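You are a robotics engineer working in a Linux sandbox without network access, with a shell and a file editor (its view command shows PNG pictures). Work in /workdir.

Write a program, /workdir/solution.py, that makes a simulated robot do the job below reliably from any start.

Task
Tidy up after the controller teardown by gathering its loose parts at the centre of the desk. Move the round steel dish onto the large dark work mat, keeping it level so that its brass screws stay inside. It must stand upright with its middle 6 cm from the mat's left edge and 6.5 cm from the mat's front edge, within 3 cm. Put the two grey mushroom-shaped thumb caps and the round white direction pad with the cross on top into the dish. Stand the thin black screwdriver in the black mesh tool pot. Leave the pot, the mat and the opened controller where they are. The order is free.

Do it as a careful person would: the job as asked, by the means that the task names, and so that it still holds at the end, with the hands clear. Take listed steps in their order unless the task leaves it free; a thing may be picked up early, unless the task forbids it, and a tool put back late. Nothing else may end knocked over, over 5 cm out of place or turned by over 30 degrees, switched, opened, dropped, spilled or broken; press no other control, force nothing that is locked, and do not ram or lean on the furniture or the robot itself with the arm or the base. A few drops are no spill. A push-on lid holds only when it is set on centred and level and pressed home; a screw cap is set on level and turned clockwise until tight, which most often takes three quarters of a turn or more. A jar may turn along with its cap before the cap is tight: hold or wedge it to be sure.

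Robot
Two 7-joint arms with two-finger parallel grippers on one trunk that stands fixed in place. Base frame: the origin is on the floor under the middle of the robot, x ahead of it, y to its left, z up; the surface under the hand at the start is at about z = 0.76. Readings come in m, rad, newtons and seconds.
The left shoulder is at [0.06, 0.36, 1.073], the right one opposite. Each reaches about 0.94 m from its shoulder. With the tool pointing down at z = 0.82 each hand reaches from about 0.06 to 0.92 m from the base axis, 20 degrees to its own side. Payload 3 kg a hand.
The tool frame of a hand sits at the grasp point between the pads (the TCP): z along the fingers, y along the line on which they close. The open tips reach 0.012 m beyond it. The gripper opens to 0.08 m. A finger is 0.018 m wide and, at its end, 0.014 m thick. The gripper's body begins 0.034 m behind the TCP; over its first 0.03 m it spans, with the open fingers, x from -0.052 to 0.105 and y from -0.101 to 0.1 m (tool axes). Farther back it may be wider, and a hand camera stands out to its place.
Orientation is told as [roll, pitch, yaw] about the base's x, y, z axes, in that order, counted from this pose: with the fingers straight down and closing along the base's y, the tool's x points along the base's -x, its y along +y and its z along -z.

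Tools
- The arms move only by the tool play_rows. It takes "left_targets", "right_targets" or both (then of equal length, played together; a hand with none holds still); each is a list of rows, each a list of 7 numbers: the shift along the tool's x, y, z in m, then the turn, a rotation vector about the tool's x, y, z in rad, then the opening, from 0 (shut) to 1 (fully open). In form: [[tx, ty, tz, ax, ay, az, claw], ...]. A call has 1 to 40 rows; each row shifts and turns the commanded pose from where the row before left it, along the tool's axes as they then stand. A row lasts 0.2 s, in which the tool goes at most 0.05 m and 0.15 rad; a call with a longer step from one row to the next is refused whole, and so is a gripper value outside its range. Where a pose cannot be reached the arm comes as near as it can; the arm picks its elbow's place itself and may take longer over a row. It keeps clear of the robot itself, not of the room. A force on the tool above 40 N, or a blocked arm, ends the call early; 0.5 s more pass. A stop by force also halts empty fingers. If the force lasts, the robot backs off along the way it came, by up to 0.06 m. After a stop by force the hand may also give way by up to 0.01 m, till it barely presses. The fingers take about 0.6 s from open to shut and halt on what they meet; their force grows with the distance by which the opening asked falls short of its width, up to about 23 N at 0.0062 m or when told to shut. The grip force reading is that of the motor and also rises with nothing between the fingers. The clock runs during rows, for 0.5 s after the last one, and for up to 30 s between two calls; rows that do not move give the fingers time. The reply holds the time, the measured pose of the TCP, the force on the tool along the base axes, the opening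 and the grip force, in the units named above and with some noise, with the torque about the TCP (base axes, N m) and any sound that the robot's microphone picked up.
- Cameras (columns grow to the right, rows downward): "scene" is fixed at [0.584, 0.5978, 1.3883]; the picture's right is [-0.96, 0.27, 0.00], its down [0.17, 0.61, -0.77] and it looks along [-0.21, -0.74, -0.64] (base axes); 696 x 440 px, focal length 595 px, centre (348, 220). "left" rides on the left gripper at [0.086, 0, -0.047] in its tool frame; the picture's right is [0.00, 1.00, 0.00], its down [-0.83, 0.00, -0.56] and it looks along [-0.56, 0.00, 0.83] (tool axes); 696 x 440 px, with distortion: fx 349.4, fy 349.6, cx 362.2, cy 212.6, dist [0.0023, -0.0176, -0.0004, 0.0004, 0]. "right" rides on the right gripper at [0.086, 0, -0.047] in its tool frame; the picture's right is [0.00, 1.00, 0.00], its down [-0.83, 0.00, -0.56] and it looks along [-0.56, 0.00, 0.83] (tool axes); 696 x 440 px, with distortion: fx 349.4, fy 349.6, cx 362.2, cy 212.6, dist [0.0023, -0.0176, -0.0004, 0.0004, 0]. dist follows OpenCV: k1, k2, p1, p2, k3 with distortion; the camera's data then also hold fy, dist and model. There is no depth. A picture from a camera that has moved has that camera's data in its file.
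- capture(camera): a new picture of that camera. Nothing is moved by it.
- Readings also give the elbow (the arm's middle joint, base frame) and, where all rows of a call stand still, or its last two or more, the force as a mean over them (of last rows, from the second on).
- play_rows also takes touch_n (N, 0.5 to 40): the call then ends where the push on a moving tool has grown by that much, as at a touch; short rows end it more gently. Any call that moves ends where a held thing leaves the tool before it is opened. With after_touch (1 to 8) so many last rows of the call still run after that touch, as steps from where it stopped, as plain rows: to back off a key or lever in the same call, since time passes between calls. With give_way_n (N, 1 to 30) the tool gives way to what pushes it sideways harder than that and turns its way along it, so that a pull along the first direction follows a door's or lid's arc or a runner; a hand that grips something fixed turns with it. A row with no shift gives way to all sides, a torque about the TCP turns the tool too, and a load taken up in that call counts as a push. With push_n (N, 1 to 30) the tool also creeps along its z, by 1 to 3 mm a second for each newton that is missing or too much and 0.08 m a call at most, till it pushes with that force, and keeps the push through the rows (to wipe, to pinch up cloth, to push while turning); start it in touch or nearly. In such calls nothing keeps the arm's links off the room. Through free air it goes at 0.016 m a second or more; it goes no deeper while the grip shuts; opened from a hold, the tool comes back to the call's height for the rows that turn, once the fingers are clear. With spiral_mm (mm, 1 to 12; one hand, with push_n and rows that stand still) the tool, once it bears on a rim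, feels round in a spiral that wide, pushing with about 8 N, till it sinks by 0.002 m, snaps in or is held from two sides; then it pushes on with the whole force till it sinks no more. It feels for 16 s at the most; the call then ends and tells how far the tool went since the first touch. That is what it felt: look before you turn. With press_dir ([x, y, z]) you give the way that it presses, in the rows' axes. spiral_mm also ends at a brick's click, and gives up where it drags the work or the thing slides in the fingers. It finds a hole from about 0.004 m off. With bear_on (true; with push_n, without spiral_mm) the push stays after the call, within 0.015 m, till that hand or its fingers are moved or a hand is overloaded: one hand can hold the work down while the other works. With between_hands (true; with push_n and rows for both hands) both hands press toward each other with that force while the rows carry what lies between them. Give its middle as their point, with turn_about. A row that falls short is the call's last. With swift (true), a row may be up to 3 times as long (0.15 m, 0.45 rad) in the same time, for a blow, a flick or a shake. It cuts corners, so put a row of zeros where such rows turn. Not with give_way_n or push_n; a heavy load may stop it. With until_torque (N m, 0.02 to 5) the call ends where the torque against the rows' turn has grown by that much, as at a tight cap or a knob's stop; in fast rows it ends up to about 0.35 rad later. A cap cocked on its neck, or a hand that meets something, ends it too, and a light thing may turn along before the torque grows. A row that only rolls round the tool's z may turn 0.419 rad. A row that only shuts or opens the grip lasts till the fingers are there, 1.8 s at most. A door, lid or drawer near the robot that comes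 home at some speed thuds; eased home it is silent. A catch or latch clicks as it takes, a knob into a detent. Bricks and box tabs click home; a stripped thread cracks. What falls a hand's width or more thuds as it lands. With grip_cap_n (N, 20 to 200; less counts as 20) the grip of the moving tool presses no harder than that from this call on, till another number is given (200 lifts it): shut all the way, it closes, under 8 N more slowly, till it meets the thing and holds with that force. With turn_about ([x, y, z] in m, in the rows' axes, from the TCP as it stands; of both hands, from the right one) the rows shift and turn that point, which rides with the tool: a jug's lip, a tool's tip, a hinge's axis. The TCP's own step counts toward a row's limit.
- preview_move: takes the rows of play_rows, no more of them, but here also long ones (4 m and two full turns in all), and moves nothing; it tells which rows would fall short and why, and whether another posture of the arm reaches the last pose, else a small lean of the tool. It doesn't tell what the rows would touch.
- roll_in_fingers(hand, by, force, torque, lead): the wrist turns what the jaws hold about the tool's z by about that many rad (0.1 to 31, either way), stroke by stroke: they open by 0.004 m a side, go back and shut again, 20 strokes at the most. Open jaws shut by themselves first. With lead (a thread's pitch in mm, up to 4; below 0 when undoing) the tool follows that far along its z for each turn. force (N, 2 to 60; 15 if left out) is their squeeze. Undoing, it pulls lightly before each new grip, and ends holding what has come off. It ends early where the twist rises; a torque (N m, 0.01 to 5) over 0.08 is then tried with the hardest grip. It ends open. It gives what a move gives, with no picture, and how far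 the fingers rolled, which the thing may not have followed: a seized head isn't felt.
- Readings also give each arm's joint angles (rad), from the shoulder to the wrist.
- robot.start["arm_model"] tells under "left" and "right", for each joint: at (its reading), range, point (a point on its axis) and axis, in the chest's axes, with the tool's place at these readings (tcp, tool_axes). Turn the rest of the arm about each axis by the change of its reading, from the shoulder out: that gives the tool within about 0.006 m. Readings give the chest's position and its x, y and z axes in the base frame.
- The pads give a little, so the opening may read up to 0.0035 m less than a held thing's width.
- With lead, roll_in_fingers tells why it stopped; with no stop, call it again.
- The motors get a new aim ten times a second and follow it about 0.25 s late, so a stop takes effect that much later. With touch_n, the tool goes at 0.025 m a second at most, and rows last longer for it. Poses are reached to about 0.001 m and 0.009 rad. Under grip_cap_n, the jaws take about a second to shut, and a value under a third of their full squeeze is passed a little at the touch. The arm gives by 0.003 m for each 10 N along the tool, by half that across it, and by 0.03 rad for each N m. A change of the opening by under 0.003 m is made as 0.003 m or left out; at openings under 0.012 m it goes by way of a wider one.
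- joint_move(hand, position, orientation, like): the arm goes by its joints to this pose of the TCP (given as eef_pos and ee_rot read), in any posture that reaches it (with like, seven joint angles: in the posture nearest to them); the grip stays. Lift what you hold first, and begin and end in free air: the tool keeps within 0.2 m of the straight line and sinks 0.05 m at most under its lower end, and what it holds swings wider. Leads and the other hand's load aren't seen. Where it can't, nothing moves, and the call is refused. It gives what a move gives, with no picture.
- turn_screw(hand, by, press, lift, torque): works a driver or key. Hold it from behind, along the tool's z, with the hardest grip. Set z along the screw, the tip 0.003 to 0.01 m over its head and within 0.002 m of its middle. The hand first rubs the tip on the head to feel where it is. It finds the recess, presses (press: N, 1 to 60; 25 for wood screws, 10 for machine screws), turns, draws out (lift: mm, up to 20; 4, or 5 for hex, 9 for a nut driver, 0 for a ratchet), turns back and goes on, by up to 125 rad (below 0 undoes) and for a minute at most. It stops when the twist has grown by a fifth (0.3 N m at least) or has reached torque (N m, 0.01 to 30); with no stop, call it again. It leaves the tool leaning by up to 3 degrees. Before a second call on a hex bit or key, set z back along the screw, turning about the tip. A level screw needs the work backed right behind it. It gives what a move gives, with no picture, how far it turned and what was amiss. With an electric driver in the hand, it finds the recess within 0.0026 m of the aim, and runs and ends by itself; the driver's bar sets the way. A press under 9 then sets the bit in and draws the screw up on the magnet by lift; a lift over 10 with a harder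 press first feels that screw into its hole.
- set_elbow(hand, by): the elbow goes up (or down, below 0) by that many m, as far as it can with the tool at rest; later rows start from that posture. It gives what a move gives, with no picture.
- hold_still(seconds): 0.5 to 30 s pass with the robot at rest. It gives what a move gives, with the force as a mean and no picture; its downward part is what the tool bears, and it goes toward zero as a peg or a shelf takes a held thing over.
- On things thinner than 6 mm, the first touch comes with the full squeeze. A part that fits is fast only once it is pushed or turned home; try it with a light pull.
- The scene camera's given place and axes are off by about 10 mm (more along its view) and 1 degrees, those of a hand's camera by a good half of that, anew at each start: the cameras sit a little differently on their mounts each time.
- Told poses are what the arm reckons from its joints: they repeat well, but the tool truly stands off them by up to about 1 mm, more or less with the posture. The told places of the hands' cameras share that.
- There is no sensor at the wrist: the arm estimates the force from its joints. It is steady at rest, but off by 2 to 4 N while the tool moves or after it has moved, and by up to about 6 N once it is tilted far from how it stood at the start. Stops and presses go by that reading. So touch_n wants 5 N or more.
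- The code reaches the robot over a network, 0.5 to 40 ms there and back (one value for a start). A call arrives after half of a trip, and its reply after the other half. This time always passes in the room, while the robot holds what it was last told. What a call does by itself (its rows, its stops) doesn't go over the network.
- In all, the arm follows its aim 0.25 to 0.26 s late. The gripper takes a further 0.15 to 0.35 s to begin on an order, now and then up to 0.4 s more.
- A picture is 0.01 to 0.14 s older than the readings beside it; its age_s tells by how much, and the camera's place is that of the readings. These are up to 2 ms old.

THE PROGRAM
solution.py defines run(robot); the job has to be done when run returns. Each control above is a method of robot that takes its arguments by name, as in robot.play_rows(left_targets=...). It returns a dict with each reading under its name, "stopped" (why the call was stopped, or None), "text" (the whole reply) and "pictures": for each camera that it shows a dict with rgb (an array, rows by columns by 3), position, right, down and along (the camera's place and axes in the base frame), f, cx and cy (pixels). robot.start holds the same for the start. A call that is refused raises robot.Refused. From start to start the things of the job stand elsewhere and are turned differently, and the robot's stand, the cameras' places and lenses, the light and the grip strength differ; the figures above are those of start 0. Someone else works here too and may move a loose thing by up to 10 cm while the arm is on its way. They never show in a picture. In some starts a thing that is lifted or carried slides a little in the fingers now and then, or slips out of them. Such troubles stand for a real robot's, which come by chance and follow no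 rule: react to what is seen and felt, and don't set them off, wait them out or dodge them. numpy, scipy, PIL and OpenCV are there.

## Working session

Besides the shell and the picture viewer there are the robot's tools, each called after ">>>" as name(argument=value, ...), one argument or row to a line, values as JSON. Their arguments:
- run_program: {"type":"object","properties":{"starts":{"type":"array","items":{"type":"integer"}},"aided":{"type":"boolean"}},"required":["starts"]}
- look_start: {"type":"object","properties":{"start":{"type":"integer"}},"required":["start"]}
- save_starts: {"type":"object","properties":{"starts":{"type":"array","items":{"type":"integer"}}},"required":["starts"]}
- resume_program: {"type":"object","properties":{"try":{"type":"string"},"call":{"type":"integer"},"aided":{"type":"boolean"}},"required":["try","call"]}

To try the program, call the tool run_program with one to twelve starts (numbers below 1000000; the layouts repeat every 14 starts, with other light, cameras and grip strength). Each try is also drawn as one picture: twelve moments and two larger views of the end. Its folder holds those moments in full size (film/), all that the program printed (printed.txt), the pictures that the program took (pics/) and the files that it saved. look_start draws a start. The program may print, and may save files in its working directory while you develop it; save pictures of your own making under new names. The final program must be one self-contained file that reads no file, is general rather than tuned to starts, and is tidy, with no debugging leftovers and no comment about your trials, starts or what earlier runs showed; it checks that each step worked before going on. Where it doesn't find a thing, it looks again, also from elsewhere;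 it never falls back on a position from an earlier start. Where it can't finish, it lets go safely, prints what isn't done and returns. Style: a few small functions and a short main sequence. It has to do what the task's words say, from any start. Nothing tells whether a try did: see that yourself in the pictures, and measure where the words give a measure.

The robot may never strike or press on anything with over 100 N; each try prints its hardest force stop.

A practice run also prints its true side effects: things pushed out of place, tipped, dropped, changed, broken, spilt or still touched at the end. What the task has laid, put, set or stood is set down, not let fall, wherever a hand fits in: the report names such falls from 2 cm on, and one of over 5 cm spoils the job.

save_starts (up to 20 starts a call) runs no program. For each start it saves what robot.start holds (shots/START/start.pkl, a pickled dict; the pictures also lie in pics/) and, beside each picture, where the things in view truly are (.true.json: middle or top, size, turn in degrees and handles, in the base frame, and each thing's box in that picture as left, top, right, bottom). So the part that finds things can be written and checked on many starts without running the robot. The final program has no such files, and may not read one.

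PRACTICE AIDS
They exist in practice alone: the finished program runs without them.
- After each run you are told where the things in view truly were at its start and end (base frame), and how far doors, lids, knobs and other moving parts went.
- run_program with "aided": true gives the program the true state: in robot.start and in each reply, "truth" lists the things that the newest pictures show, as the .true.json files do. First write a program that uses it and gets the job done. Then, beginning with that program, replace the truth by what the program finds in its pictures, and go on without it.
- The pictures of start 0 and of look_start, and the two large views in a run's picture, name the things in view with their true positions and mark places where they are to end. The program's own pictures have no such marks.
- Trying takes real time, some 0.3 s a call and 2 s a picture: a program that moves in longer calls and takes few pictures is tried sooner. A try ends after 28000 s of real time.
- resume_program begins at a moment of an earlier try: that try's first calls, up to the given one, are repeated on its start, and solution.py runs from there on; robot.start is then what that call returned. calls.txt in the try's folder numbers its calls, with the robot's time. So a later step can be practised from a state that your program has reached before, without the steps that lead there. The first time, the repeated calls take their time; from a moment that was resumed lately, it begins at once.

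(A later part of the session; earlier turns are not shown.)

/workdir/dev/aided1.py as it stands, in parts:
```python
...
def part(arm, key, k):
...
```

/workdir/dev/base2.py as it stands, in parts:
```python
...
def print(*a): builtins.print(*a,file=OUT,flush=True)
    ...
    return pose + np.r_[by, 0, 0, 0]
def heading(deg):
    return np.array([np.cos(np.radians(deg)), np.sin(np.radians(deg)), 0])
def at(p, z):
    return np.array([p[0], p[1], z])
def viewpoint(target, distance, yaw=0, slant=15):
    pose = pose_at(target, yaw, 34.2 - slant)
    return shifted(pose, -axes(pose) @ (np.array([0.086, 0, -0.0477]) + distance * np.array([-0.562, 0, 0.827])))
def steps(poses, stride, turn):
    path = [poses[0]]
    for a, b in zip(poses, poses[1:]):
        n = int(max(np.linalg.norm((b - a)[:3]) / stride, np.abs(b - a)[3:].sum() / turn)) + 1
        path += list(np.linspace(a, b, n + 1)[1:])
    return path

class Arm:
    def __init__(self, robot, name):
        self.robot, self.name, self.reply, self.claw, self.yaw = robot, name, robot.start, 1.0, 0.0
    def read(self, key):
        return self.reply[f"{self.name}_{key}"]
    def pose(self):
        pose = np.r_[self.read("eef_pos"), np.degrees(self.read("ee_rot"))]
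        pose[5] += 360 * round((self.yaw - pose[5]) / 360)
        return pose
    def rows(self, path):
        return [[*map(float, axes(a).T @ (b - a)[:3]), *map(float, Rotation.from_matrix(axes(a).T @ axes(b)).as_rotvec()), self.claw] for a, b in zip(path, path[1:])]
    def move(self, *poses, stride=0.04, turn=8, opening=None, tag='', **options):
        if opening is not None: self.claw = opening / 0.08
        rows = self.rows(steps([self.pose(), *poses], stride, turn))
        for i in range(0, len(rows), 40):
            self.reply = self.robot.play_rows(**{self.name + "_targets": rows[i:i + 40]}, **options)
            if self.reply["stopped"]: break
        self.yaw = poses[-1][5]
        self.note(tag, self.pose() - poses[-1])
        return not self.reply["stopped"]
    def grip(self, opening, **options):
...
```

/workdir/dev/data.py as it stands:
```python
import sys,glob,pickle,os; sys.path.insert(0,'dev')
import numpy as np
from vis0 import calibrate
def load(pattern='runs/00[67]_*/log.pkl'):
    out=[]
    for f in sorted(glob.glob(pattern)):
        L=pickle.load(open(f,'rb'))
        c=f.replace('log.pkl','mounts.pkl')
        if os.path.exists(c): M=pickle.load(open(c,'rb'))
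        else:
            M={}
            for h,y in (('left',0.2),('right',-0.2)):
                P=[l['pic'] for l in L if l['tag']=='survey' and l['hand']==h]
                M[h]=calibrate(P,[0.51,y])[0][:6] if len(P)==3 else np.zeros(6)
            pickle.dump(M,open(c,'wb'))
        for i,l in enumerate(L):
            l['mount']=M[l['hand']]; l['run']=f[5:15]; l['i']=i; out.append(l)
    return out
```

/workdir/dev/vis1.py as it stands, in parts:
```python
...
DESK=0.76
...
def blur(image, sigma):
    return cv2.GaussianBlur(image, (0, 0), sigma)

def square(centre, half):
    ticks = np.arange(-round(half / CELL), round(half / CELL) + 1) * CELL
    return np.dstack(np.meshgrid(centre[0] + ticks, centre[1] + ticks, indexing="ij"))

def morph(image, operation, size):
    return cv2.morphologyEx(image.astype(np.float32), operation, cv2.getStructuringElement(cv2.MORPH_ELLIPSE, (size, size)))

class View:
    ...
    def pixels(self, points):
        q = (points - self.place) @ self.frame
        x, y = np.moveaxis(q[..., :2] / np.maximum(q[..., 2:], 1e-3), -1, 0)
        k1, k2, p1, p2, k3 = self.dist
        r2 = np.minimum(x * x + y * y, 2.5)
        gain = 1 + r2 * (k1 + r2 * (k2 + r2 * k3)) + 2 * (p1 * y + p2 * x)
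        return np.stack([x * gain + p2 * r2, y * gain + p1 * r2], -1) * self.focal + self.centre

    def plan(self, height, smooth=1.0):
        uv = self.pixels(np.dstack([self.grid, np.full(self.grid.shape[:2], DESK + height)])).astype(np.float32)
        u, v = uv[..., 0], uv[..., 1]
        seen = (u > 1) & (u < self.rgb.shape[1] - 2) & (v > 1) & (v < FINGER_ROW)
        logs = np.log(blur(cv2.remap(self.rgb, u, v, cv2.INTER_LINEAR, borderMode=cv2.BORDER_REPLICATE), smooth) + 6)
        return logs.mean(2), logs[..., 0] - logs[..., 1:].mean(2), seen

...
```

View /workdir/dev/g.png

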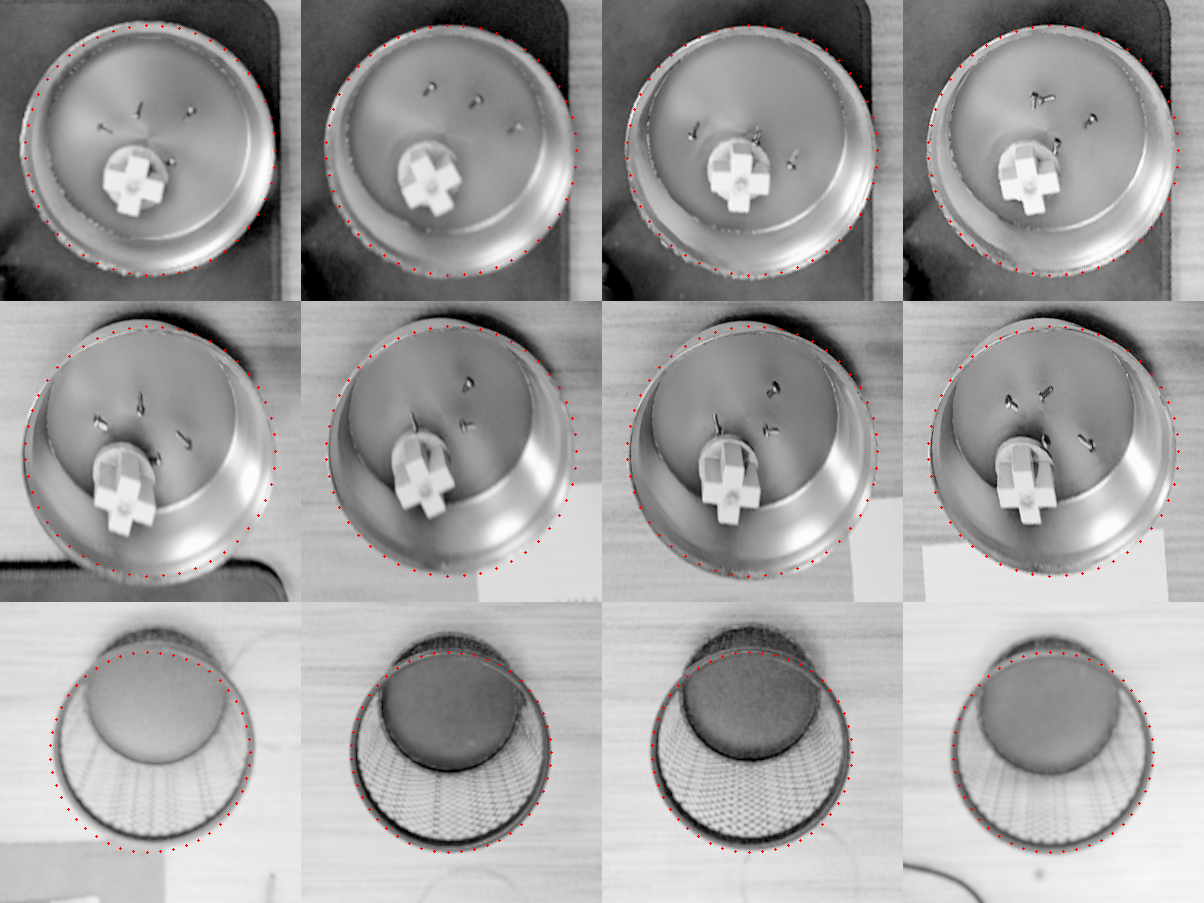

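```bash
cd /workdir && cat > dev/t_ring2.py <<'E'
import sys,time,itertools; sys.path.insert(0,'dev')
from data import *; from vis1 import *
D=load('runs/006_*/log.pkl')
def rnd(light,seen,radius,eps,neg,w=0.0013):
    slope = cv2.Sobel(light, -1, 0, 1) + 1j * cv2.Sobel(light, -1, 1, 0)
    edge = seen * slope ** 2 / (np.abs(slope) ** 2 + eps ** 2)
    offset = square((0, 0), radius + 0.008) @ [1, 1j]
    band=lambda r: np.exp(-((np.abs(offset) - r) / w) ** 2)
    ring = band(radius)-neg*band(radius+0.0035)
    kernel = ring * np.exp(2j * np.angle(offset)) / band(radius).sum()
    return sum(cv2.filter2D(np.float32(part(edge)), -1, np.float32(part(kernel)), borderType=cv2.BORDER_CONSTANT) for part in (np.real, np.imag))
S=[]
for d in D:
    if d['tag'] in ('dish check','final','dish pre','placed','dish held','survey'):
        v=View(d['pic'],d['mount']); c=np.array(d['truth']['dish']['centre']); uv=v.pixels(c+[0,0,0.012])
        if 60<uv[0]<640 and 30<uv[1]<270:
            v.grid=square(c,0.075); S.append((d['tag'],v.plan(0.024,0.7),v.plan(0.012,0.7)))
for eps,neg,r,wf in itertools.product((0.3,0.6,1.0),(0,0.6),(0.0495,0.0502),(0,0.5)):
    res={}
    for tag,a,b in S:
        s=rnd(a[0],a[2],r,eps,neg)+wf*rnd(b[0],b[2],0.0425,eps,0)
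        i=np.unravel_index(s.argmax(),s.shape); res.setdefault(tag,[]).append((s[i]/(1+wf),np.hypot(i[0]-75,i[1]-75)))
    print(eps,neg,r,wf,' '.join(f"{t[-5:]}:{np.min(x,0)[0]:.2f}/{np.mean(x,0)[1]:.1f}/{np.max(x,0)[1]:.1f}" for t,x in res.items()))
E
python3 dev/t_ring2.py
```

```text
0.3 0 0.0495 0 urvey:0.66/1.4/2.2  held:0.49/1.3/3.2 laced:0.43/1.1/2.2 check:0.66/0.9/1.4 h pre:0.53/1.5/4.1 final:0.76/4.1/5.0
0.3 0 0.0495 0.5 urvey:0.61/2.1/5.8  held:0.52/1.5/2.2 laced:0.43/1.3/4.1 check:0.61/0.7/1.4 h pre:0.52/1.0/2.0 final:0.71/4.3/5.1
0.3 0 0.0502 0 urvey:0.60/1.9/6.3  held:0.46/1.3/2.2 laced:0.41/1.0/2.8 check:0.61/0.7/1.4 h pre:0.55/1.8/3.2 final:0.80/3.9/5.1
0.3 0 0.0502 0.5 urvey:0.57/2.3/5.8  held:0.48/1.6/4.1 laced:0.41/1.3/2.0 check:0.58/1.5/6.4 h pre:0.56/1.5/3.2 final:0.72/3.2/5.1
0.3 0.6 0.0495 0 urvey:0.47/1.2/2.0  held:0.35/1.7/6.1 laced:0.34/1.3/2.2 check:0.53/0.8/1.0 h pre:0.38/1.8/4.1 final:0.43/5.7/6.1
0.3 0.6 0.0495 0.5 urvey:0.49/1.1/3.0  held:0.42/1.7/5.0 laced:0.38/1.0/2.0 check:0.51/0.9/1.4 h pre:0.39/1.5/4.1 final:0.50/5.1/6.1
0.3 0.6 0.0502 0 urvey:0.44/1.2/2.2  held:0.36/1.4/2.2 laced:0.32/1.1/2.2 check:0.47/0.6/1.0 h pre:0.43/1.8/4.1 final:0.45/3.6/4.1
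0.3 0.6 0.0502 0.5 urvey:0.46/1.6/4.1  held:0.41/1.6/4.1 laced:0.36/1.3/2.0 check:0.49/0.6/1.0 h pre:0.47/1.5/3.2 final:0.51/4.2/5.1
0.6 0 0.0495 0 urvey:0.57/1.4/2.2  held:0.42/1.3/3.2 laced:0.36/1.1/2.2 check:0.59/0.6/1.4 h pre:0.45/1.6/4.5 final:0.67/4.1/5.0
0.6 0 0.0495 0.5 urvey:0.51/2.0/5.0  held:0.45/1.3/2.2 laced:0.35/0.9/2.0 check:0.54/0.4/1.0 h pre:0.44/1.0/2.0 final:0.60/3.8/5.1
0.6 0 0.0502 0 urvey:0.50/1.5/2.2  held:0.38/1.2/1.4 laced:0.34/1.0/2.8 check:0.52/0.7/1.4 h pre:0.49/2.0/3.2 final:0.72/3.2/4.1
0.6 0 0.0502 0.5 urvey:0.48/2.5/5.8  held:0.40/1.1/2.2 laced:0.33/1.2/2.0 check:0.50/0.5/1.4 h pre:0.47/1.3/2.2 final:0.64/2.7/3.2
0.6 0.6 0.0495 0 urvey:0.44/1.2/2.0  held:0.30/1.5/6.0 laced:0.30/1.3/2.2 check:0.50/0.8/1.0 h pre:0.33/1.5/4.1 final:0.41/4.6/6.1
0.6 0.6 0.0495 0.5 urvey:0.43/1.3/3.0  held:0.35/1.2/2.2 laced:0.32/0.9/2.0 check:0.47/0.8/1.0 h pre:0.33/1.8/4.1 final:0.43/4.6/6.1
0.6 0.6 0.0502 0 urvey:0.39/1.3/2.0  held:0.32/1.3/2.0 laced:0.28/1.1/2.8 check:0.43/0.6/1.4 h pre:0.37/2.1/4.1 final:0.42/2.9/3.2
0.6 0.6 0.0502 0.5 urvey:0.41/1.6/4.1  held:0.36/1.1/2.2 laced:0.30/1.4/2.2 check:0.44/0.5/1.0 h pre:0.39/1.5/3.2 final:0.45/2.7/3.2
1.0 0 0.0495 0 urvey:0.45/1.5/2.2  held:0.34/0.9/2.2 laced:0.28/1.2/2.2 check:0.50/0.5/1.4 h pre:0.37/1.8/5.0 final:0.56/4.1/5.0
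1.0 0 0.0495 0.5 urvey:0.41/1.7/3.0  held:0.35/1.2/2.2 laced:0.27/0.9/1.4 check:0.45/0.4/1.0 h pre:0.34/1.6/4.5 final:0.49/3.0/5.1
1.0 0 0.0502 0 urvey:0.38/1.6/2.2  held:0.29/1.3/1.4 laced:0.26/1.1/2.8 check:0.44/0.6/1.0 h pre:0.41/2.0/3.2 final:0.63/2.5/3.2
1.0 0 0.0502 0.5 urvey:0.37/2.4/5.8  held:0.31/1.2/2.2 laced:0.24/1.1/2.0 check:0.41/0.3/1.0 h pre:0.37/1.3/2.2 final:0.55/2.5/3.2
1.0 0.6 0.0495 0 urvey:0.38/1.2/2.0  held:0.24/1.0/2.2 laced:0.24/1.0/2.2 check:0.44/0.6/1.0 h pre:0.26/1.5/4.1 final:0.33/4.6/6.1
1.0 0.6 0.0495 0.5 urvey:0.36/1.6/3.0  held:0.27/1.2/2.2 laced:0.25/0.9/2.0 check:0.40/0.5/1.0 h pre:0.26/1.8/4.1 final:0.34/3.3/5.1
1.0 0.6 0.0502 0 urvey:0.32/1.5/2.2  held:0.28/1.3/1.4 laced:0.22/1.0/2.8 check:0.37/0.4/1.0 h pre:0.31/2.1/4.1 final:0.37/2.7/3.2
1.0 0.6 0.0502 0.5 urvey:0.33/1.9/4.1  held:0.30/1.2/2.2 laced:0.23/1.2/2.2 check:0.36/0.5/1.0 h pre:0.31/1.5/3.2 final:0.37/2.7/3.2
```

```bash
cd /workdir && cat >> dev/vis1.py <<'E'

def blobs(view, mask):
    count, labels = cv2.connectedComponents(np.uint8(mask))
    return [view.grid[labels == k] for k in range(1, count)]

def find_parts(view, debug=None):
    light, warmth, seen = view.plan(0.007, 1.5)
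    on_wood = (morph(warmth, cv2.MORPH_BLACKHAT, 41) > 0.09) & (morph(light, cv2.MORPH_BLACKHAT, 41) < 1.0)
    on_mat = morph(light, cv2.MORPH_TOPHAT, 41) > 0.9
    mask = morph((on_wood | on_mat) & seen & (np.abs(warmth) < 0.25), cv2.MORPH_OPEN, 13)
    if debug is not None: debug.append((light, warmth, on_wood, on_mat, mask, seen))
    out = []
    for cells in blobs(view, mask):
        short, long = np.sort(cv2.minAreaRect(np.float32(cells))[1])
        out.append((cells.mean(0), len(cells), short, long))
    return out
E
cat > dev/t_parts.py <<'E'
import sys,time; sys.path.insert(0,'dev')
from data import *; from vis1 import *
np.set_printoptions(precision=3,suppress=True,linewidth=200)
D=load('runs/006_*/log.pkl')
res={}; bad=[]; t=time.time(); tiles=[]
for d in D:
    if not d['tag'].startswith(('survey','over','hover','mat')) or d['hand']!='left': continue
    v=View(d['pic'],d['mount']); dbg=[]; F=find_parts(v,dbg); T=d['truth']
    used=set()
    for k in ('pad','cap0','cap1'):
        if k not in T: continue
        c=np.array(T[k]['centre']); uv=v.pixels(c)
        if np.hypot(*(c[:2]-T['dish']['centre'][:2]))<0.05: continue
        m=[i for i,f in enumerate(F) if np.hypot(*(f[0]-c[:2]))<0.012]; used|=set(m)
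        if 30<uv[0]<666 and 30<uv[1]<275 and np.abs(c[:2]-v.grid[len(v.grid)//2,len(v.grid)//2]).max()<len(v.grid)/2000-0.02:
            if m: f=F[m[0]]; res.setdefault((d['tag'].split()[0],k[:3],T[k]['tilt']>30),[]).append((np.hypot(*(f[0]-c[:2]))*1000,f[1],f[2]*1000,f[3]*1000))
            else: print('missed',d['run'],d['i'],d['tag'],k,uv)
    for i,f in enumerate(F):
        if i not in used and np.hypot(*(f[0]-T['dish']['centre'][:2]))>0.06: bad.append((d['run'][-1],d['i'],d['tag'],(f[0]-T['mat']['top'][:2]),f[1],round(f[2]*1000),round(f[3]*1000)))
    if d['tag'] in ('survey','mat') and d['run'][-1] in '03':
        l,w,a,b,m,s=dbg[0]; im=np.dstack([np.clip((l-2.2)*60,0,255)]*3); im[...,2]+=a*60; im[...,0]+=b*60; im[...,1]+=m*100; im*=(0.4+0.6*s[...,None]); tiles.append(cv2.resize(np.clip(im,0,255),(400,400)))
print(time.time()-t)
for k,x in sorted(res.items()): print(k,len(x),np.min(x,0),np.max(x,0))
for b in bad: print(b)
cv2.imwrite('dev/g.png',np.vstack([np.hstack(tiles[:4]),np.hstack(tiles[4:8])]).astype(np.uint8))
E
python3 dev/t_parts.py
```

```text
missed 006_start0 2 survey cap0 [244.928 233.885]
missed 006_start1 15 hover pad cap1 [148.567 138.606]
4.755923509597778
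('hover', 'cap', False) 10 [  2.446 463.     20.733  24.033] [ 11.372 776.     23.454  40.177]
('hover', 'pad', False) 4 [  2.692 517.     23.     27.   ] [  3.425 598.     26.386  28.16 ]
('mat', 'cap', True) 1 [  5.497 143.     12.021  12.728] [  5.497 143.     12.021  12.728]
('over', 'cap', False) 13 [  1.134 397.     20.871  22.   ] [  7.882 683.     26.87   31.82 ]
('over', 'pad', False) 4 [  1.876 532.     23.853  26.062] [  2.233 579.     25.614  27.197]
('survey', 'cap', False) 11 [  0.394 166.     12.728  14.142] [  8.624 712.     25.     36.   ]
('survey', 'pad', False) 9 [  0.958 417.     20.125  25.133] [  3.635 671.     27.26   29.614]
('0', 0, 'survey', array([-0.146, -0.085]), 244, 7, 34)
('0', 1, 'survey', array([0.113, 0.026]), 202, 11, 23)
('0', 2, 'survey', array([-0.263,  0.113]), 426, 21, 22)
('0', 2, 'survey', array([0.079, 0.264]), 1731, 35, 55)
('0', 32, 'mat', array([ 0.021, -0.248]), 2122, 15, 134)
('0', 32, 'mat', array([ 0.058, -0.099]), 729, 17, 49)
('0', 32, 'mat', array([ 0.057, -0.134]), 192, 13, 16)
('0', 32, 'mat', array([ 0.074, -0.076]), 627, 26, 33)
('0', 32, 'mat', array([ 0.072, -0.167]), 281, 15, 22)
('0', 32, 'mat', array([0.077, 0.242]), 602, 22, 27)
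('1', 0, 'survey', array([-0.351,  0.072]), 143, 12, 13)
('1', 1, 'survey', array([ 0.062, -0.072]), 152, 13, 13)
('1', 1, 'survey', array([0.118, 0.027]), 723, 28, 32)
('1', 1, 'survey', array([ 0.126, -0.044]), 260, 15, 21)
('1', 2, 'survey', array([-0.428,  0.136]), 121, 11, 11)
('1', 2, 'survey', array([0.076, 0.263]), 1843, 35, 57)
('1', 2, 'survey', array([0.123, 0.266]), 1006, 24, 45)
('1', 2, 'survey', array([0.155, 0.273]), 349, 9, 43)
('1', 32, 'mat', array([ 0.06 , -0.105]), 472, 16, 35)
('1', 32, 'mat', array([ 0.061, -0.072]), 121, 11, 11)
('1', 32, 'mat', array([0.07 , 0.236]), 298, 16, 19)
('1', 32, 'mat', array([ 0.073, -0.172]), 516, 15, 39)
('2', 1, 'survey', array([ 0.064, -0.079]), 556, 22, 37)
('2', 1, 'survey', array([ 0.112, -0.061]), 264, 11, 32)
('2', 1, 'survey', array([0.111, 0.027]), 256, 10, 28)
('2', 2, 'survey', array([0.076, 0.265]), 1881, 35, 57)
('2', 2, 'survey', array([0.117, 0.263]), 205, 8, 27)
('2', 26, 'over cap1', array([-0.019, -0.313]), 231, 10, 24)
('2', 32, 'mat', array([-0.074, -0.123]), 336, 17, 24)
('2', 32, 'mat', array([ 0.02 , -0.244]), 1770, 13, 134)
('2', 32, 'mat', array([ 0.061, -0.104]), 503, 16, 37)
('2', 32, 'mat', array([0.075, 0.241]), 622, 23, 28)
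('2', 32, 'mat', array([ 0.072, -0.165]), 273, 14, 22)
('3', 0, 'survey', array([-0.354,  0.065]), 202, 14, 16)
('3', 1, 'survey', array([ 0.061, -0.08 ]), 554, 22, 37)
('3', 1, 'survey', array([ 0.109, -0.064]), 265, 11, 31)
('3', 1, 'survey', array([0.109, 0.023]), 251, 10, 28)
('3', 2, 'survey', array([-0.332, -0.07 ]), 414, 21, 23)
('3', 2, 'survey', array([0.076, 0.261]), 1600, 35, 54)
('3', 32, 'mat', array([ 0.013, -0.243]), 1147, 8, 137)
('3', 32, 'mat', array([ 0.06 , -0.102]), 573, 16, 42)
('3', 32, 'mat', array([0.073, 0.235]), 268, 14, 20)
('3', 32, 'mat', array([ 0.072, -0.165]), 263, 14, 21)
```

View /workdir/dev/g.png

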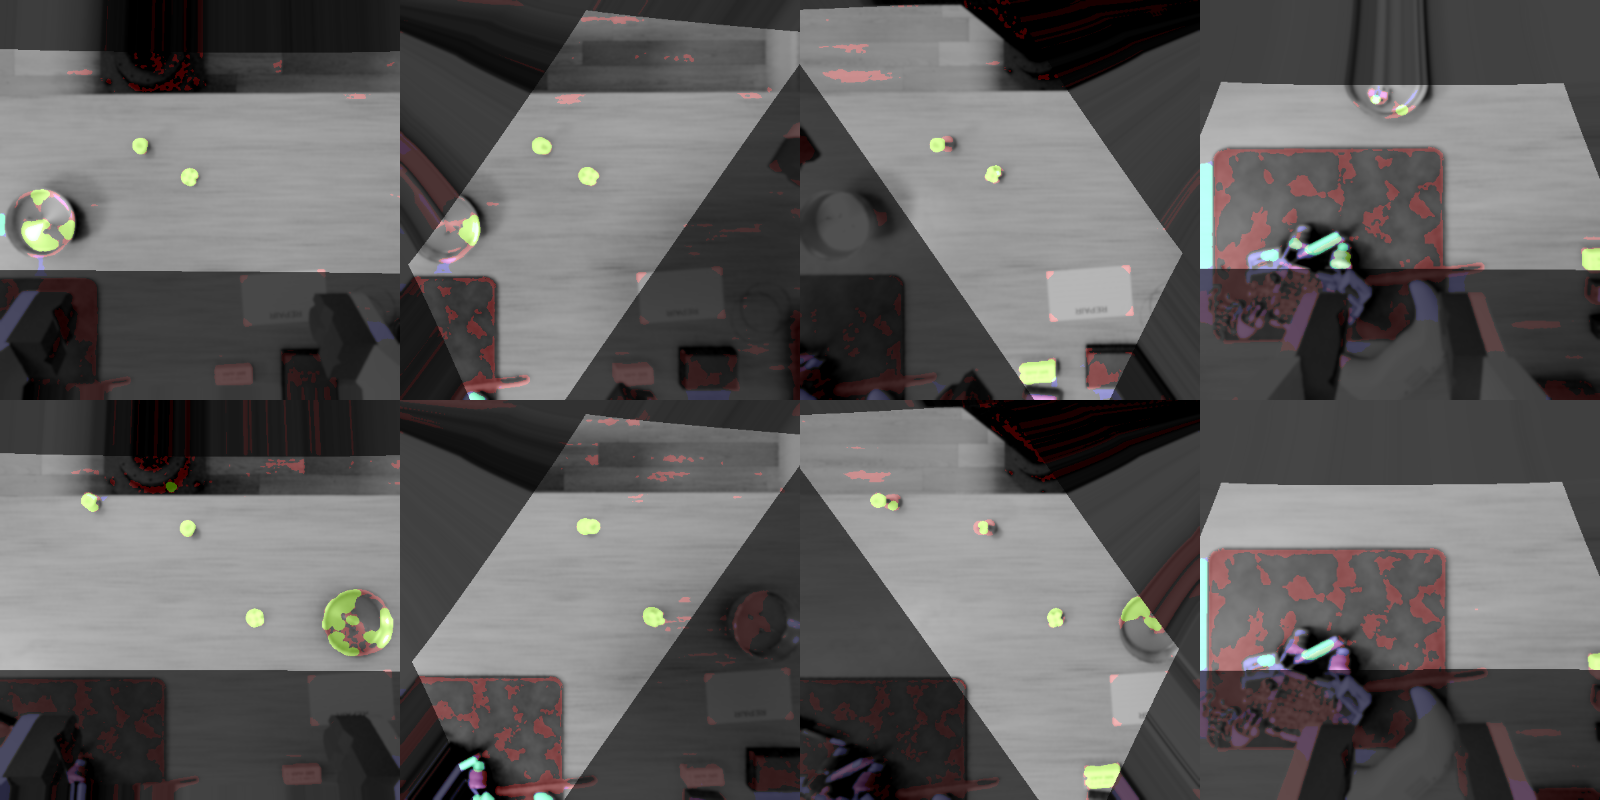

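```bash
cd /workdir && python3 - <<'E'
import sys,time; sys.path.insert(0,'dev')
from data import *; import vis1; from vis1 import *
D=load('runs/006_*/log.pkl')
vis1.CELL=0.0005
tiles=[]
for d in D:
    if d['tag'].startswith(('over cap','hover cap')) or d['tag']=='hover pad' and d['run'][-1] in '01':
        k=d['tag'].split()[1]; v=View(d['pic'],d['mount']); c=np.array(d['truth'][k]['centre']); g=square(c,0.03); v.grid=g
        uv=v.pixels(np.dstack([g,np.full(g.shape[:2],0.767)])).astype(np.float32); im=cv2.remap(v.rgb,uv[...,0],uv[...,1],cv2.INTER_LINEAR)[...,::-1].copy()
        l,w,seen=v.plan(0.007,2); w=cv2.cvtColor(np.clip(80+w*350,0,255),cv2.COLOR_GRAY2BGR)
        cv2.putText(im,d['run'][-1]+d['tag'][:2]+k,(2,12),0,0.4,(0,255,255)); cv2.circle(w,(60,60),1,(0,0,255),-1)
        tiles.append(np.vstack([im,w]))
while len(tiles)%10: tiles.append(tiles[0]*0)
cv2.imwrite('dev/g.png',np.vstack([np.hstack(tiles[i:i+10]) for i in range(0,len(tiles),10)]).astype(np.uint8))
E
```

```text
(no output)
```

View /workdir/dev/g.png

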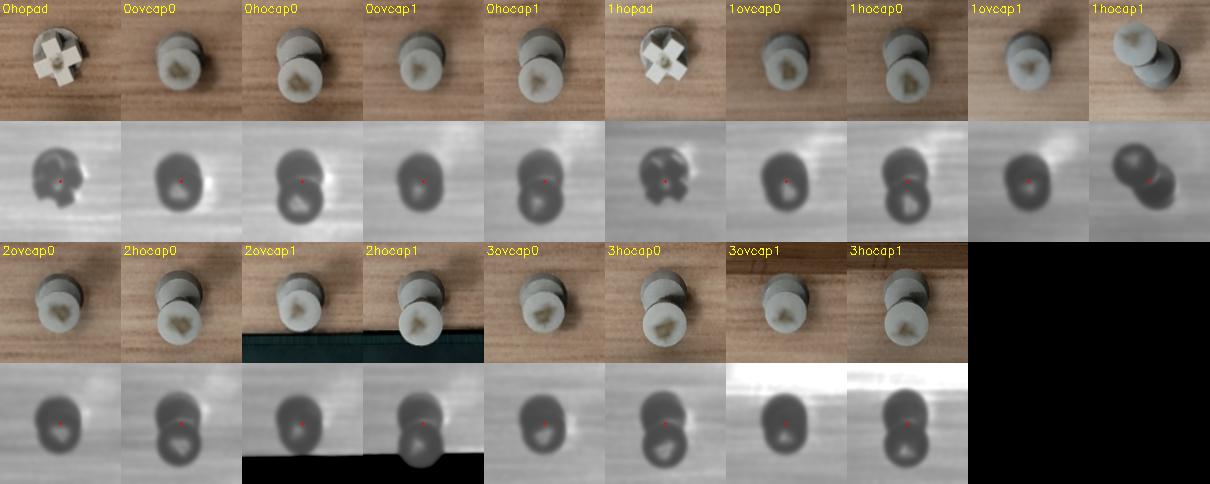

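```bash
cd /workdir && python3 - <<'E'
s=open('dev/vis1.py').read()
s=s[:s.index('def blobs')]+'''
def colours(view, height):
    light, warmth, seen = view.plan(height, 1.2)
    bright = seen & (light >= np.percentile(light[seen], 90) - 0.8)
    wood = np.float32(bright & (np.abs(warmth - np.median(warmth[bright])) < 0.09))
    return [x - (blur(wood * x, 25) + 1e-3 * np.median(x[bright])) / (blur(wood, 25) + 1e-3) for x in (light, warmth)] + [seen]

def blobs(mask, fill, least):
    count, labels = cv2.connectedComponents(np.uint8(morph(morph(mask, cv2.MORPH_CLOSE, fill), cv2.MORPH_OPEN, least)))
    return sorted((labels == k for k in range(1, count)), key=lambda blob: -blob.sum())

def find_parts(view, debug=None):
    light, warmth, seen = colours(view, 0.008)
    inside = morph(np.pad(seen, 1), cv2.MORPH_ERODE, 7)[1:-1, 1:-1]
    mask = seen & (light > -1.1) & (warmth < -0.1) & (warmth > -0.5)
    if debug is not None: debug.append((light, warmth, mask, mask*0, sum(blobs(mask, 7, 11), mask*0), seen))
    out = []
    for blob in blobs(mask, 7, 11):
        cells = view.grid[blob]
        short, long = np.sort(cv2.minAreaRect(np.float32(cells))[1])
        slant = np.linalg.norm(cells.mean(0) - view.place[:2]) / (view.place[2] - DESK)
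        if inside[blob].all() and 0.017 < short < 0.03 and long < 0.033 + 0.02 * slant:
            out.append((cells.mean(0), len(cells), short, long))
    return out
'''
open('dev/vis1.py','w').write(s)
s=open('dev/t_parts.py').read().replace("(l-2.2)*60","(l+2.5)*60")
open('dev/t_parts.py','w').write(s)
E
python3 dev/t_parts.py; ls runs/005_start5/pics | tr '\n' ' '
```

```text
missed 006_start1 15 hover pad cap1 [148.567 138.606]
missed 006_start2 32 mat cap1 [162.757  90.556]
2.7892353534698486
('hover', 'cap', False) 10 [  2.24  503.     21.486  26.   ] [  6.314 746.     22.41   38.248]
('hover', 'pad', False) 4 [  3.419 477.     22.     26.   ] [  4.123 543.     24.     28.   ]
('over', 'cap', False) 13 [  0.645 454.     22.     24.   ] [  3.974 784.     24.     40.166]
('over', 'pad', False) 4 [  2.012 484.     22.     24.982] [  2.488 535.     25.044  26.   ]
('survey', 'cap', False) 12 [  0.597 443.     21.     24.   ] [  6.629 776.     25.     41.048]
('survey', 'pad', False) 9 [  0.938 479.     21.592  25.   ] [  4.378 610.     26.     28.256]
('1', 2, 'survey', array([0.122, 0.265]), 1104, 23, 54)
('2', 21, 'hover cap0', array([-0.128, -0.202]), 315, 18, 22)
000_left.json 000_left.png 000_right.json 000_right.png 000_scene.json 000_scene.png 003_scene.json 003_scene.png 004_right.json 004_right.png 006_right.json 006_right.png 008_right.json 008_right.png 011_right.json 011_right.png 013_right.json 013_right.png 015_right.json 015_right.png 017_right.json 017_right.png 020_right.json 020_right.png 021_scene.json 021_scene.png 023_right.json 023_right.png 024_scene.json 024_scene.png 026_right.json 026_right.png 027_scene.json 027_scene.png 029_right.json 029_right.png 030_scene.json 030_scene.png 032_right.json 032_right.png 034_right.json 034_right.png 035_scene.json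 035_scene.png 039_left.json 039_left.png 042_left.json 042_left.png 046_left.json 046_left.png 051_left.json 051_left.png 053_left.json 053_left.png 057_left.json 057_left.png 060_left.json 060_left.png 065_left.json 065_left.png 068_left.json 068_left.png 071_left.json 071_left.png 075_left.json 075_left.png 079_left.json 079_left.png 082_left.json 082_left.png 
```

View /workdir/dev/g.png

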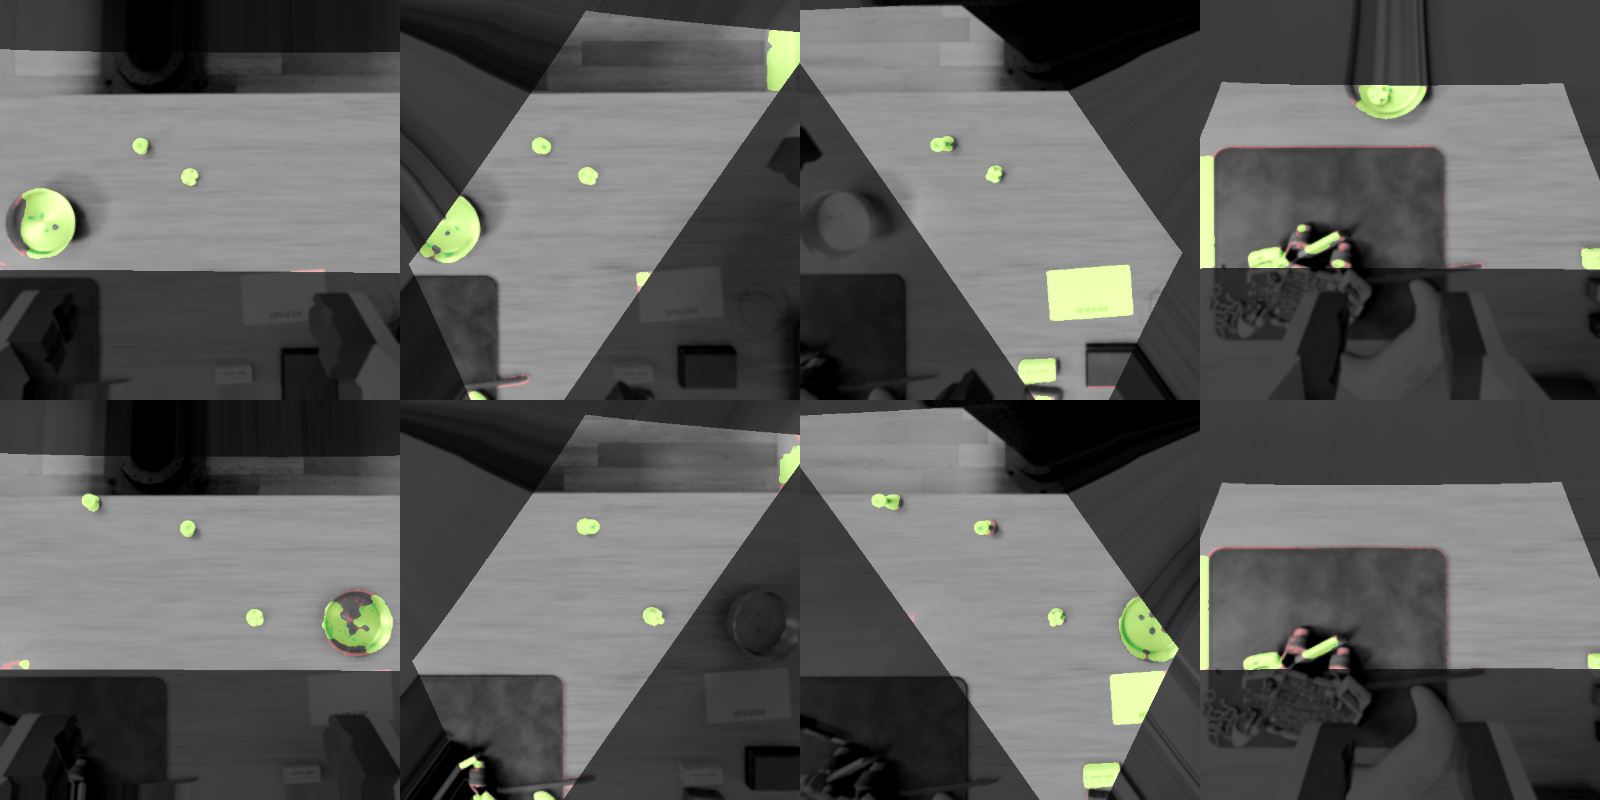

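```bash
cd /workdir && python3 - <<'E'
s=open('dev/vis1.py').read()
s=s.replace("        return logs.mean(2), logs[..., 0] - logs[..., 1:].mean(2), seen","        self.logs = logs\n        return logs.mean(2), logs[..., 0] - logs[..., 1:].mean(2), seen")
a=s.index('def colours'); b=s.index('def blobs')
s=s[:a]+'''def colours(view, height):
    light, warmth, seen = view.plan(height, 1.2)
    wood = bright = seen & (light >= np.percentile(light[seen], 90) - 0.8)
    for _ in range(2):
        share = cv2.blur(np.float32(wood), (81, 81)) + 0.1
        relative = [x - (cv2.blur(wood * x, (81, 81)) + 0.1 * np.median(x[bright])) / share for x in (light, warmth)]
        wood = bright & (np.abs(relative[1]) < 0.09)
    return *relative, seen

'''+s[b:]
s=s.replace("0.017 < short","0.019 < short")
s+='''
def heading(deg):
    return np.array([np.cos(np.radians(deg)), np.sin(np.radians(deg))])

def find_mat(view):
    light, warmth, seen = colours(view, 0.003)
    for blob in blobs(seen & (light < -0.8) & (warmth < -0.3), 5, 25)[:1]:
        corners = cv2.boxPoints(cv2.minAreaRect(np.float32(view.grid[blob])))
        corners = np.roll(corners, -np.argmax(corners @ [-1, 1]), 0)
        back, right = sorted(corners[[1, 3]] - corners[0], key=lambda side: side @ [-1, -1] * 0 - side[1], reverse=False)
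        return corners[0] + 0.065 * back / np.linalg.norm(back) + 0.06 * right / np.linalg.norm(right), np.linalg.norm(back), np.linalg.norm(right)

def find_controller(view):
    seen = view.plan(0.04)[2]
    red, green, blue = np.moveaxis(view.logs, -1, 0)
    for blob in blobs((np.minimum(red, blue) > green + 0.25), 21, 15)[:1]:
        return view.grid[blob].mean(0), blob.sum()

def find_driver(view, debug=None):
    light, warmth, seen = colours(view, 0.009)
    black = np.float32(seen * (light < -0.5) * np.exp(-((warmth + 0.27) / 0.22) ** 2))[::2, ::2]
    if debug is not None: debug.append(black)
    offset = square((0, 0), 0.076)[::2, ::2]
    found = []
    for angle in range(0, 360, 4):
        along, across = offset @ heading(angle), np.abs(offset @ heading(angle + 90))
        gap = across - np.interp(along, [-0.057, -0.056, 0, 0.012, 0.06, 0.061], [-0.004, 0.006, 0.006, 0.003, 0.003, -0.004])
        body, around = gap < 0, (gap > 0.002) & (gap < 0.012) & (np.abs(along) < 0.074)
        score = cv2.filter2D(black, -1, body / body.sum() - around / around.sum())
        best = np.unravel_index(score.argmax(), score.shape)
        found.append((score[best], view.grid[::2, ::2][best], angle))
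    if debug is not None: debug.append(found)
    return max(found, key=lambda f: f[0])
'''
open('dev/vis1.py','w').write(s)
E
python3 dev/t_parts.py
cat > dev/t_drv.py <<'E'
import sys,time; sys.path.insert(0,'dev')
from data import *; from vis1 import *
np.set_printoptions(precision=3,suppress=True,linewidth=200)
D=load('runs/006_*/log.pkl'); tiles=[]
for d in D:
    v=View(d['pic'],d['mount']); T=d['truth']
    if d['tag'] in ('mat','final'):
        m=find_mat(v); c=find_controller(v)
        print(d['run'],d['tag'],m and ((m[0]-T['mat']['top'][:2])*1000,m[1:]),c and (c[0]-T['mat']['top'][:2],c[1]))
for d in D:
    v=View(d['pic'],d['mount']); T=d['truth']
    if d['tag'] in ('driver','driver hover','pot check','mat') or d['tag']=='survey' and d['hand']=='right':
        t=time.time(); dbg=[]; s,p,a=find_driver(v,dbg); t=time.time()-t
        e=p-T['driver']['centre'][:2]; h=T['driver']['yaw']-90
        rev=max(f[0] for f in dbg[1] if abs((f[2]-a)%360-180)<20)
        print(d['run'][-1],d['tag'],'%.2f rev %.2f'%(s,rev),'along %.0f across %.0f'%(e@heading(h)*1000,e@heading(h+90)*1000),a,h,'%.1fs'%t)
        if d['tag'] in ('driver','driver hover','mat'): tiles.append(cv2.resize(dbg[0]*255,(300,300)))
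cv2.imwrite('dev/g.png',np.vstack([np.hstack(tiles[i::3]) for i in range(3)]).astype(np.uint8))
E
python3 dev/t_drv.py
```

```text
missed 006_start2 32 mat cap1 [162.757  90.556]
1.74660325050354
('hover', 'cap', False) 11 [  2.36  503.     21.517  26.   ] [  7.259 746.     22.41   38.248]
('hover', 'pad', False) 4 [  3.402 476.     22.     26.   ] [  3.865 546.     24.     28.   ]
('over', 'cap', False) 13 [  0.702 460.     22.     23.335] [  4.114 784.     23.548  40.166]
('over', 'pad', False) 4 [  2.031 482.     22.     24.982] [  2.541 535.     25.044  26.   ]
('survey', 'cap', False) 12 [  0.585 447.     21.     24.   ] [  6.702 834.     25.     41.968]
('survey', 'pad', False) 9 [  0.938 402.     19.546  24.184] [  4.399 611.     26.     28.256]
('1', 2, 'survey', array([0.122, 0.265]), 1101, 23, 54)
006_start0 mat (array([ 0.126, -4.21 ]), (np.float32(0.15700006), np.float32(0.29799998))) (array([ 0.088, -0.131]), np.int64(2866))
006_start0 final (array([ -0.029, -81.33 ]), (np.float32(0.14428246), np.float32(0.2064782))) (array([ 0.095, -0.12 ]), np.int64(4310))
006_start1 mat (array([-0.254, -4.264]), (np.float32(0.14922667), np.float32(0.29533052))) (array([ 0.09, -0.12]), np.int64(3829))
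006_start1 final (array([64.367, 19.927]), (np.float32(0.19432592), np.float32(0.2174669))) (array([ 0.094, -0.11 ]), np.int64(4930))
006_start2 mat (array([ 0.14 , -3.581]), (np.float32(0.15600002), np.float32(0.297))) (array([ 0.088, -0.125]), np.int64(3201))
006_start2 final (array([  2.937, -45.982]), (np.float32(0.24171627), np.float32(0.14462966))) (array([ 0.096, -0.11 ]), np.int64(5223))
006_start3 mat (array([ 0.978, -4.302]), (np.float32(0.14999998), np.float32(0.296))) (array([ 0.092, -0.115]), np.int64(4521))
006_start3 final (array([  1.387, -46.113]), (np.float32(0.24219374), np.float32(0.14459854))) (array([ 0.094, -0.11 ]), np.int64(5232))
0 survey 0.45 rev 0.43 along -56 across 357 272 71.0 0.4s
0 survey 0.57 rev 0.54 along -18 across 5 68 71.0 0.3s
0 survey 0.68 rev 0.61 along -200 across 443 272 71.0 0.4s
0 driver 0.73 rev 0.57 along -8 across 4 72 71.0 0.3s
0 driver hover 0.57 rev 0.55 along -3 across 3 72 71.0 0.2s
0 pot check 0.42 rev 0.41 along 79 across -206 68 6.0 0.4s
0 mat 0.38 rev 0.36 along 240 across 233 296 6.0 0.3s
1 survey 0.72 rev 0.66 along -91 across 341 272 71.0 0.3s
1 survey 0.63 rev 0.60 along -12 across 4 72 71.0 0.3s
1 survey 0.62 rev 0.52 along -7 across 0 72 71.0 0.4s
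1 driver 0.73 rev 0.58 along -7 across 1 72 71.0 0.3s
1 driver hover 0.63 rev 0.58 along -11 across 2 72 71.0 0.2s
1 pot check 0.45 rev 0.42 along -125 across 130 268 8.0 0.4s
1 mat 0.39 rev 0.39 along 374 across 145 300 8.0 0.3s
2 survey 0.45 rev 0.41 along -158 across 321 272 71.0 0.4s
2 survey 0.41 rev 0.41 along -303 across 318 148 71.0 0.3s
2 survey 0.58 rev 0.48 along -11 across 4 72 71.0 0.4s
2 driver 0.76 rev 0.59 along -10 across 3 72 71.0 0.2s
2 driver hover 0.53 rev 0.47 along 38 across -1 244 71.0 0.2s
2 pot check 0.38 rev 0.36 along -134 across 122 268 9.0 0.4s
2 mat 0.36 rev 0.35 along 360 across 156 300 9.0 0.3s
3 survey 0.40 rev 0.37 along -154 across 321 272 71.0 0.4s
3 survey 0.34 rev 0.30 along -260 across -193 176 71.0 0.3s
3 survey 0.59 rev 0.57 along -6 across 1 72 71.0 0.3s
3 driver 0.75 rev 0.58 along -9 across 0 72 71.0 0.3s
3 driver hover 0.57 rev 0.50 along -5 across 3 72 71.0 0.2s
3 pot check 0.36 rev 0.34 along 26 across -13 252 9.0 0.4s
3 mat 0.39 rev 0.37 along 308 across 343 296 9.0 0.3s
```

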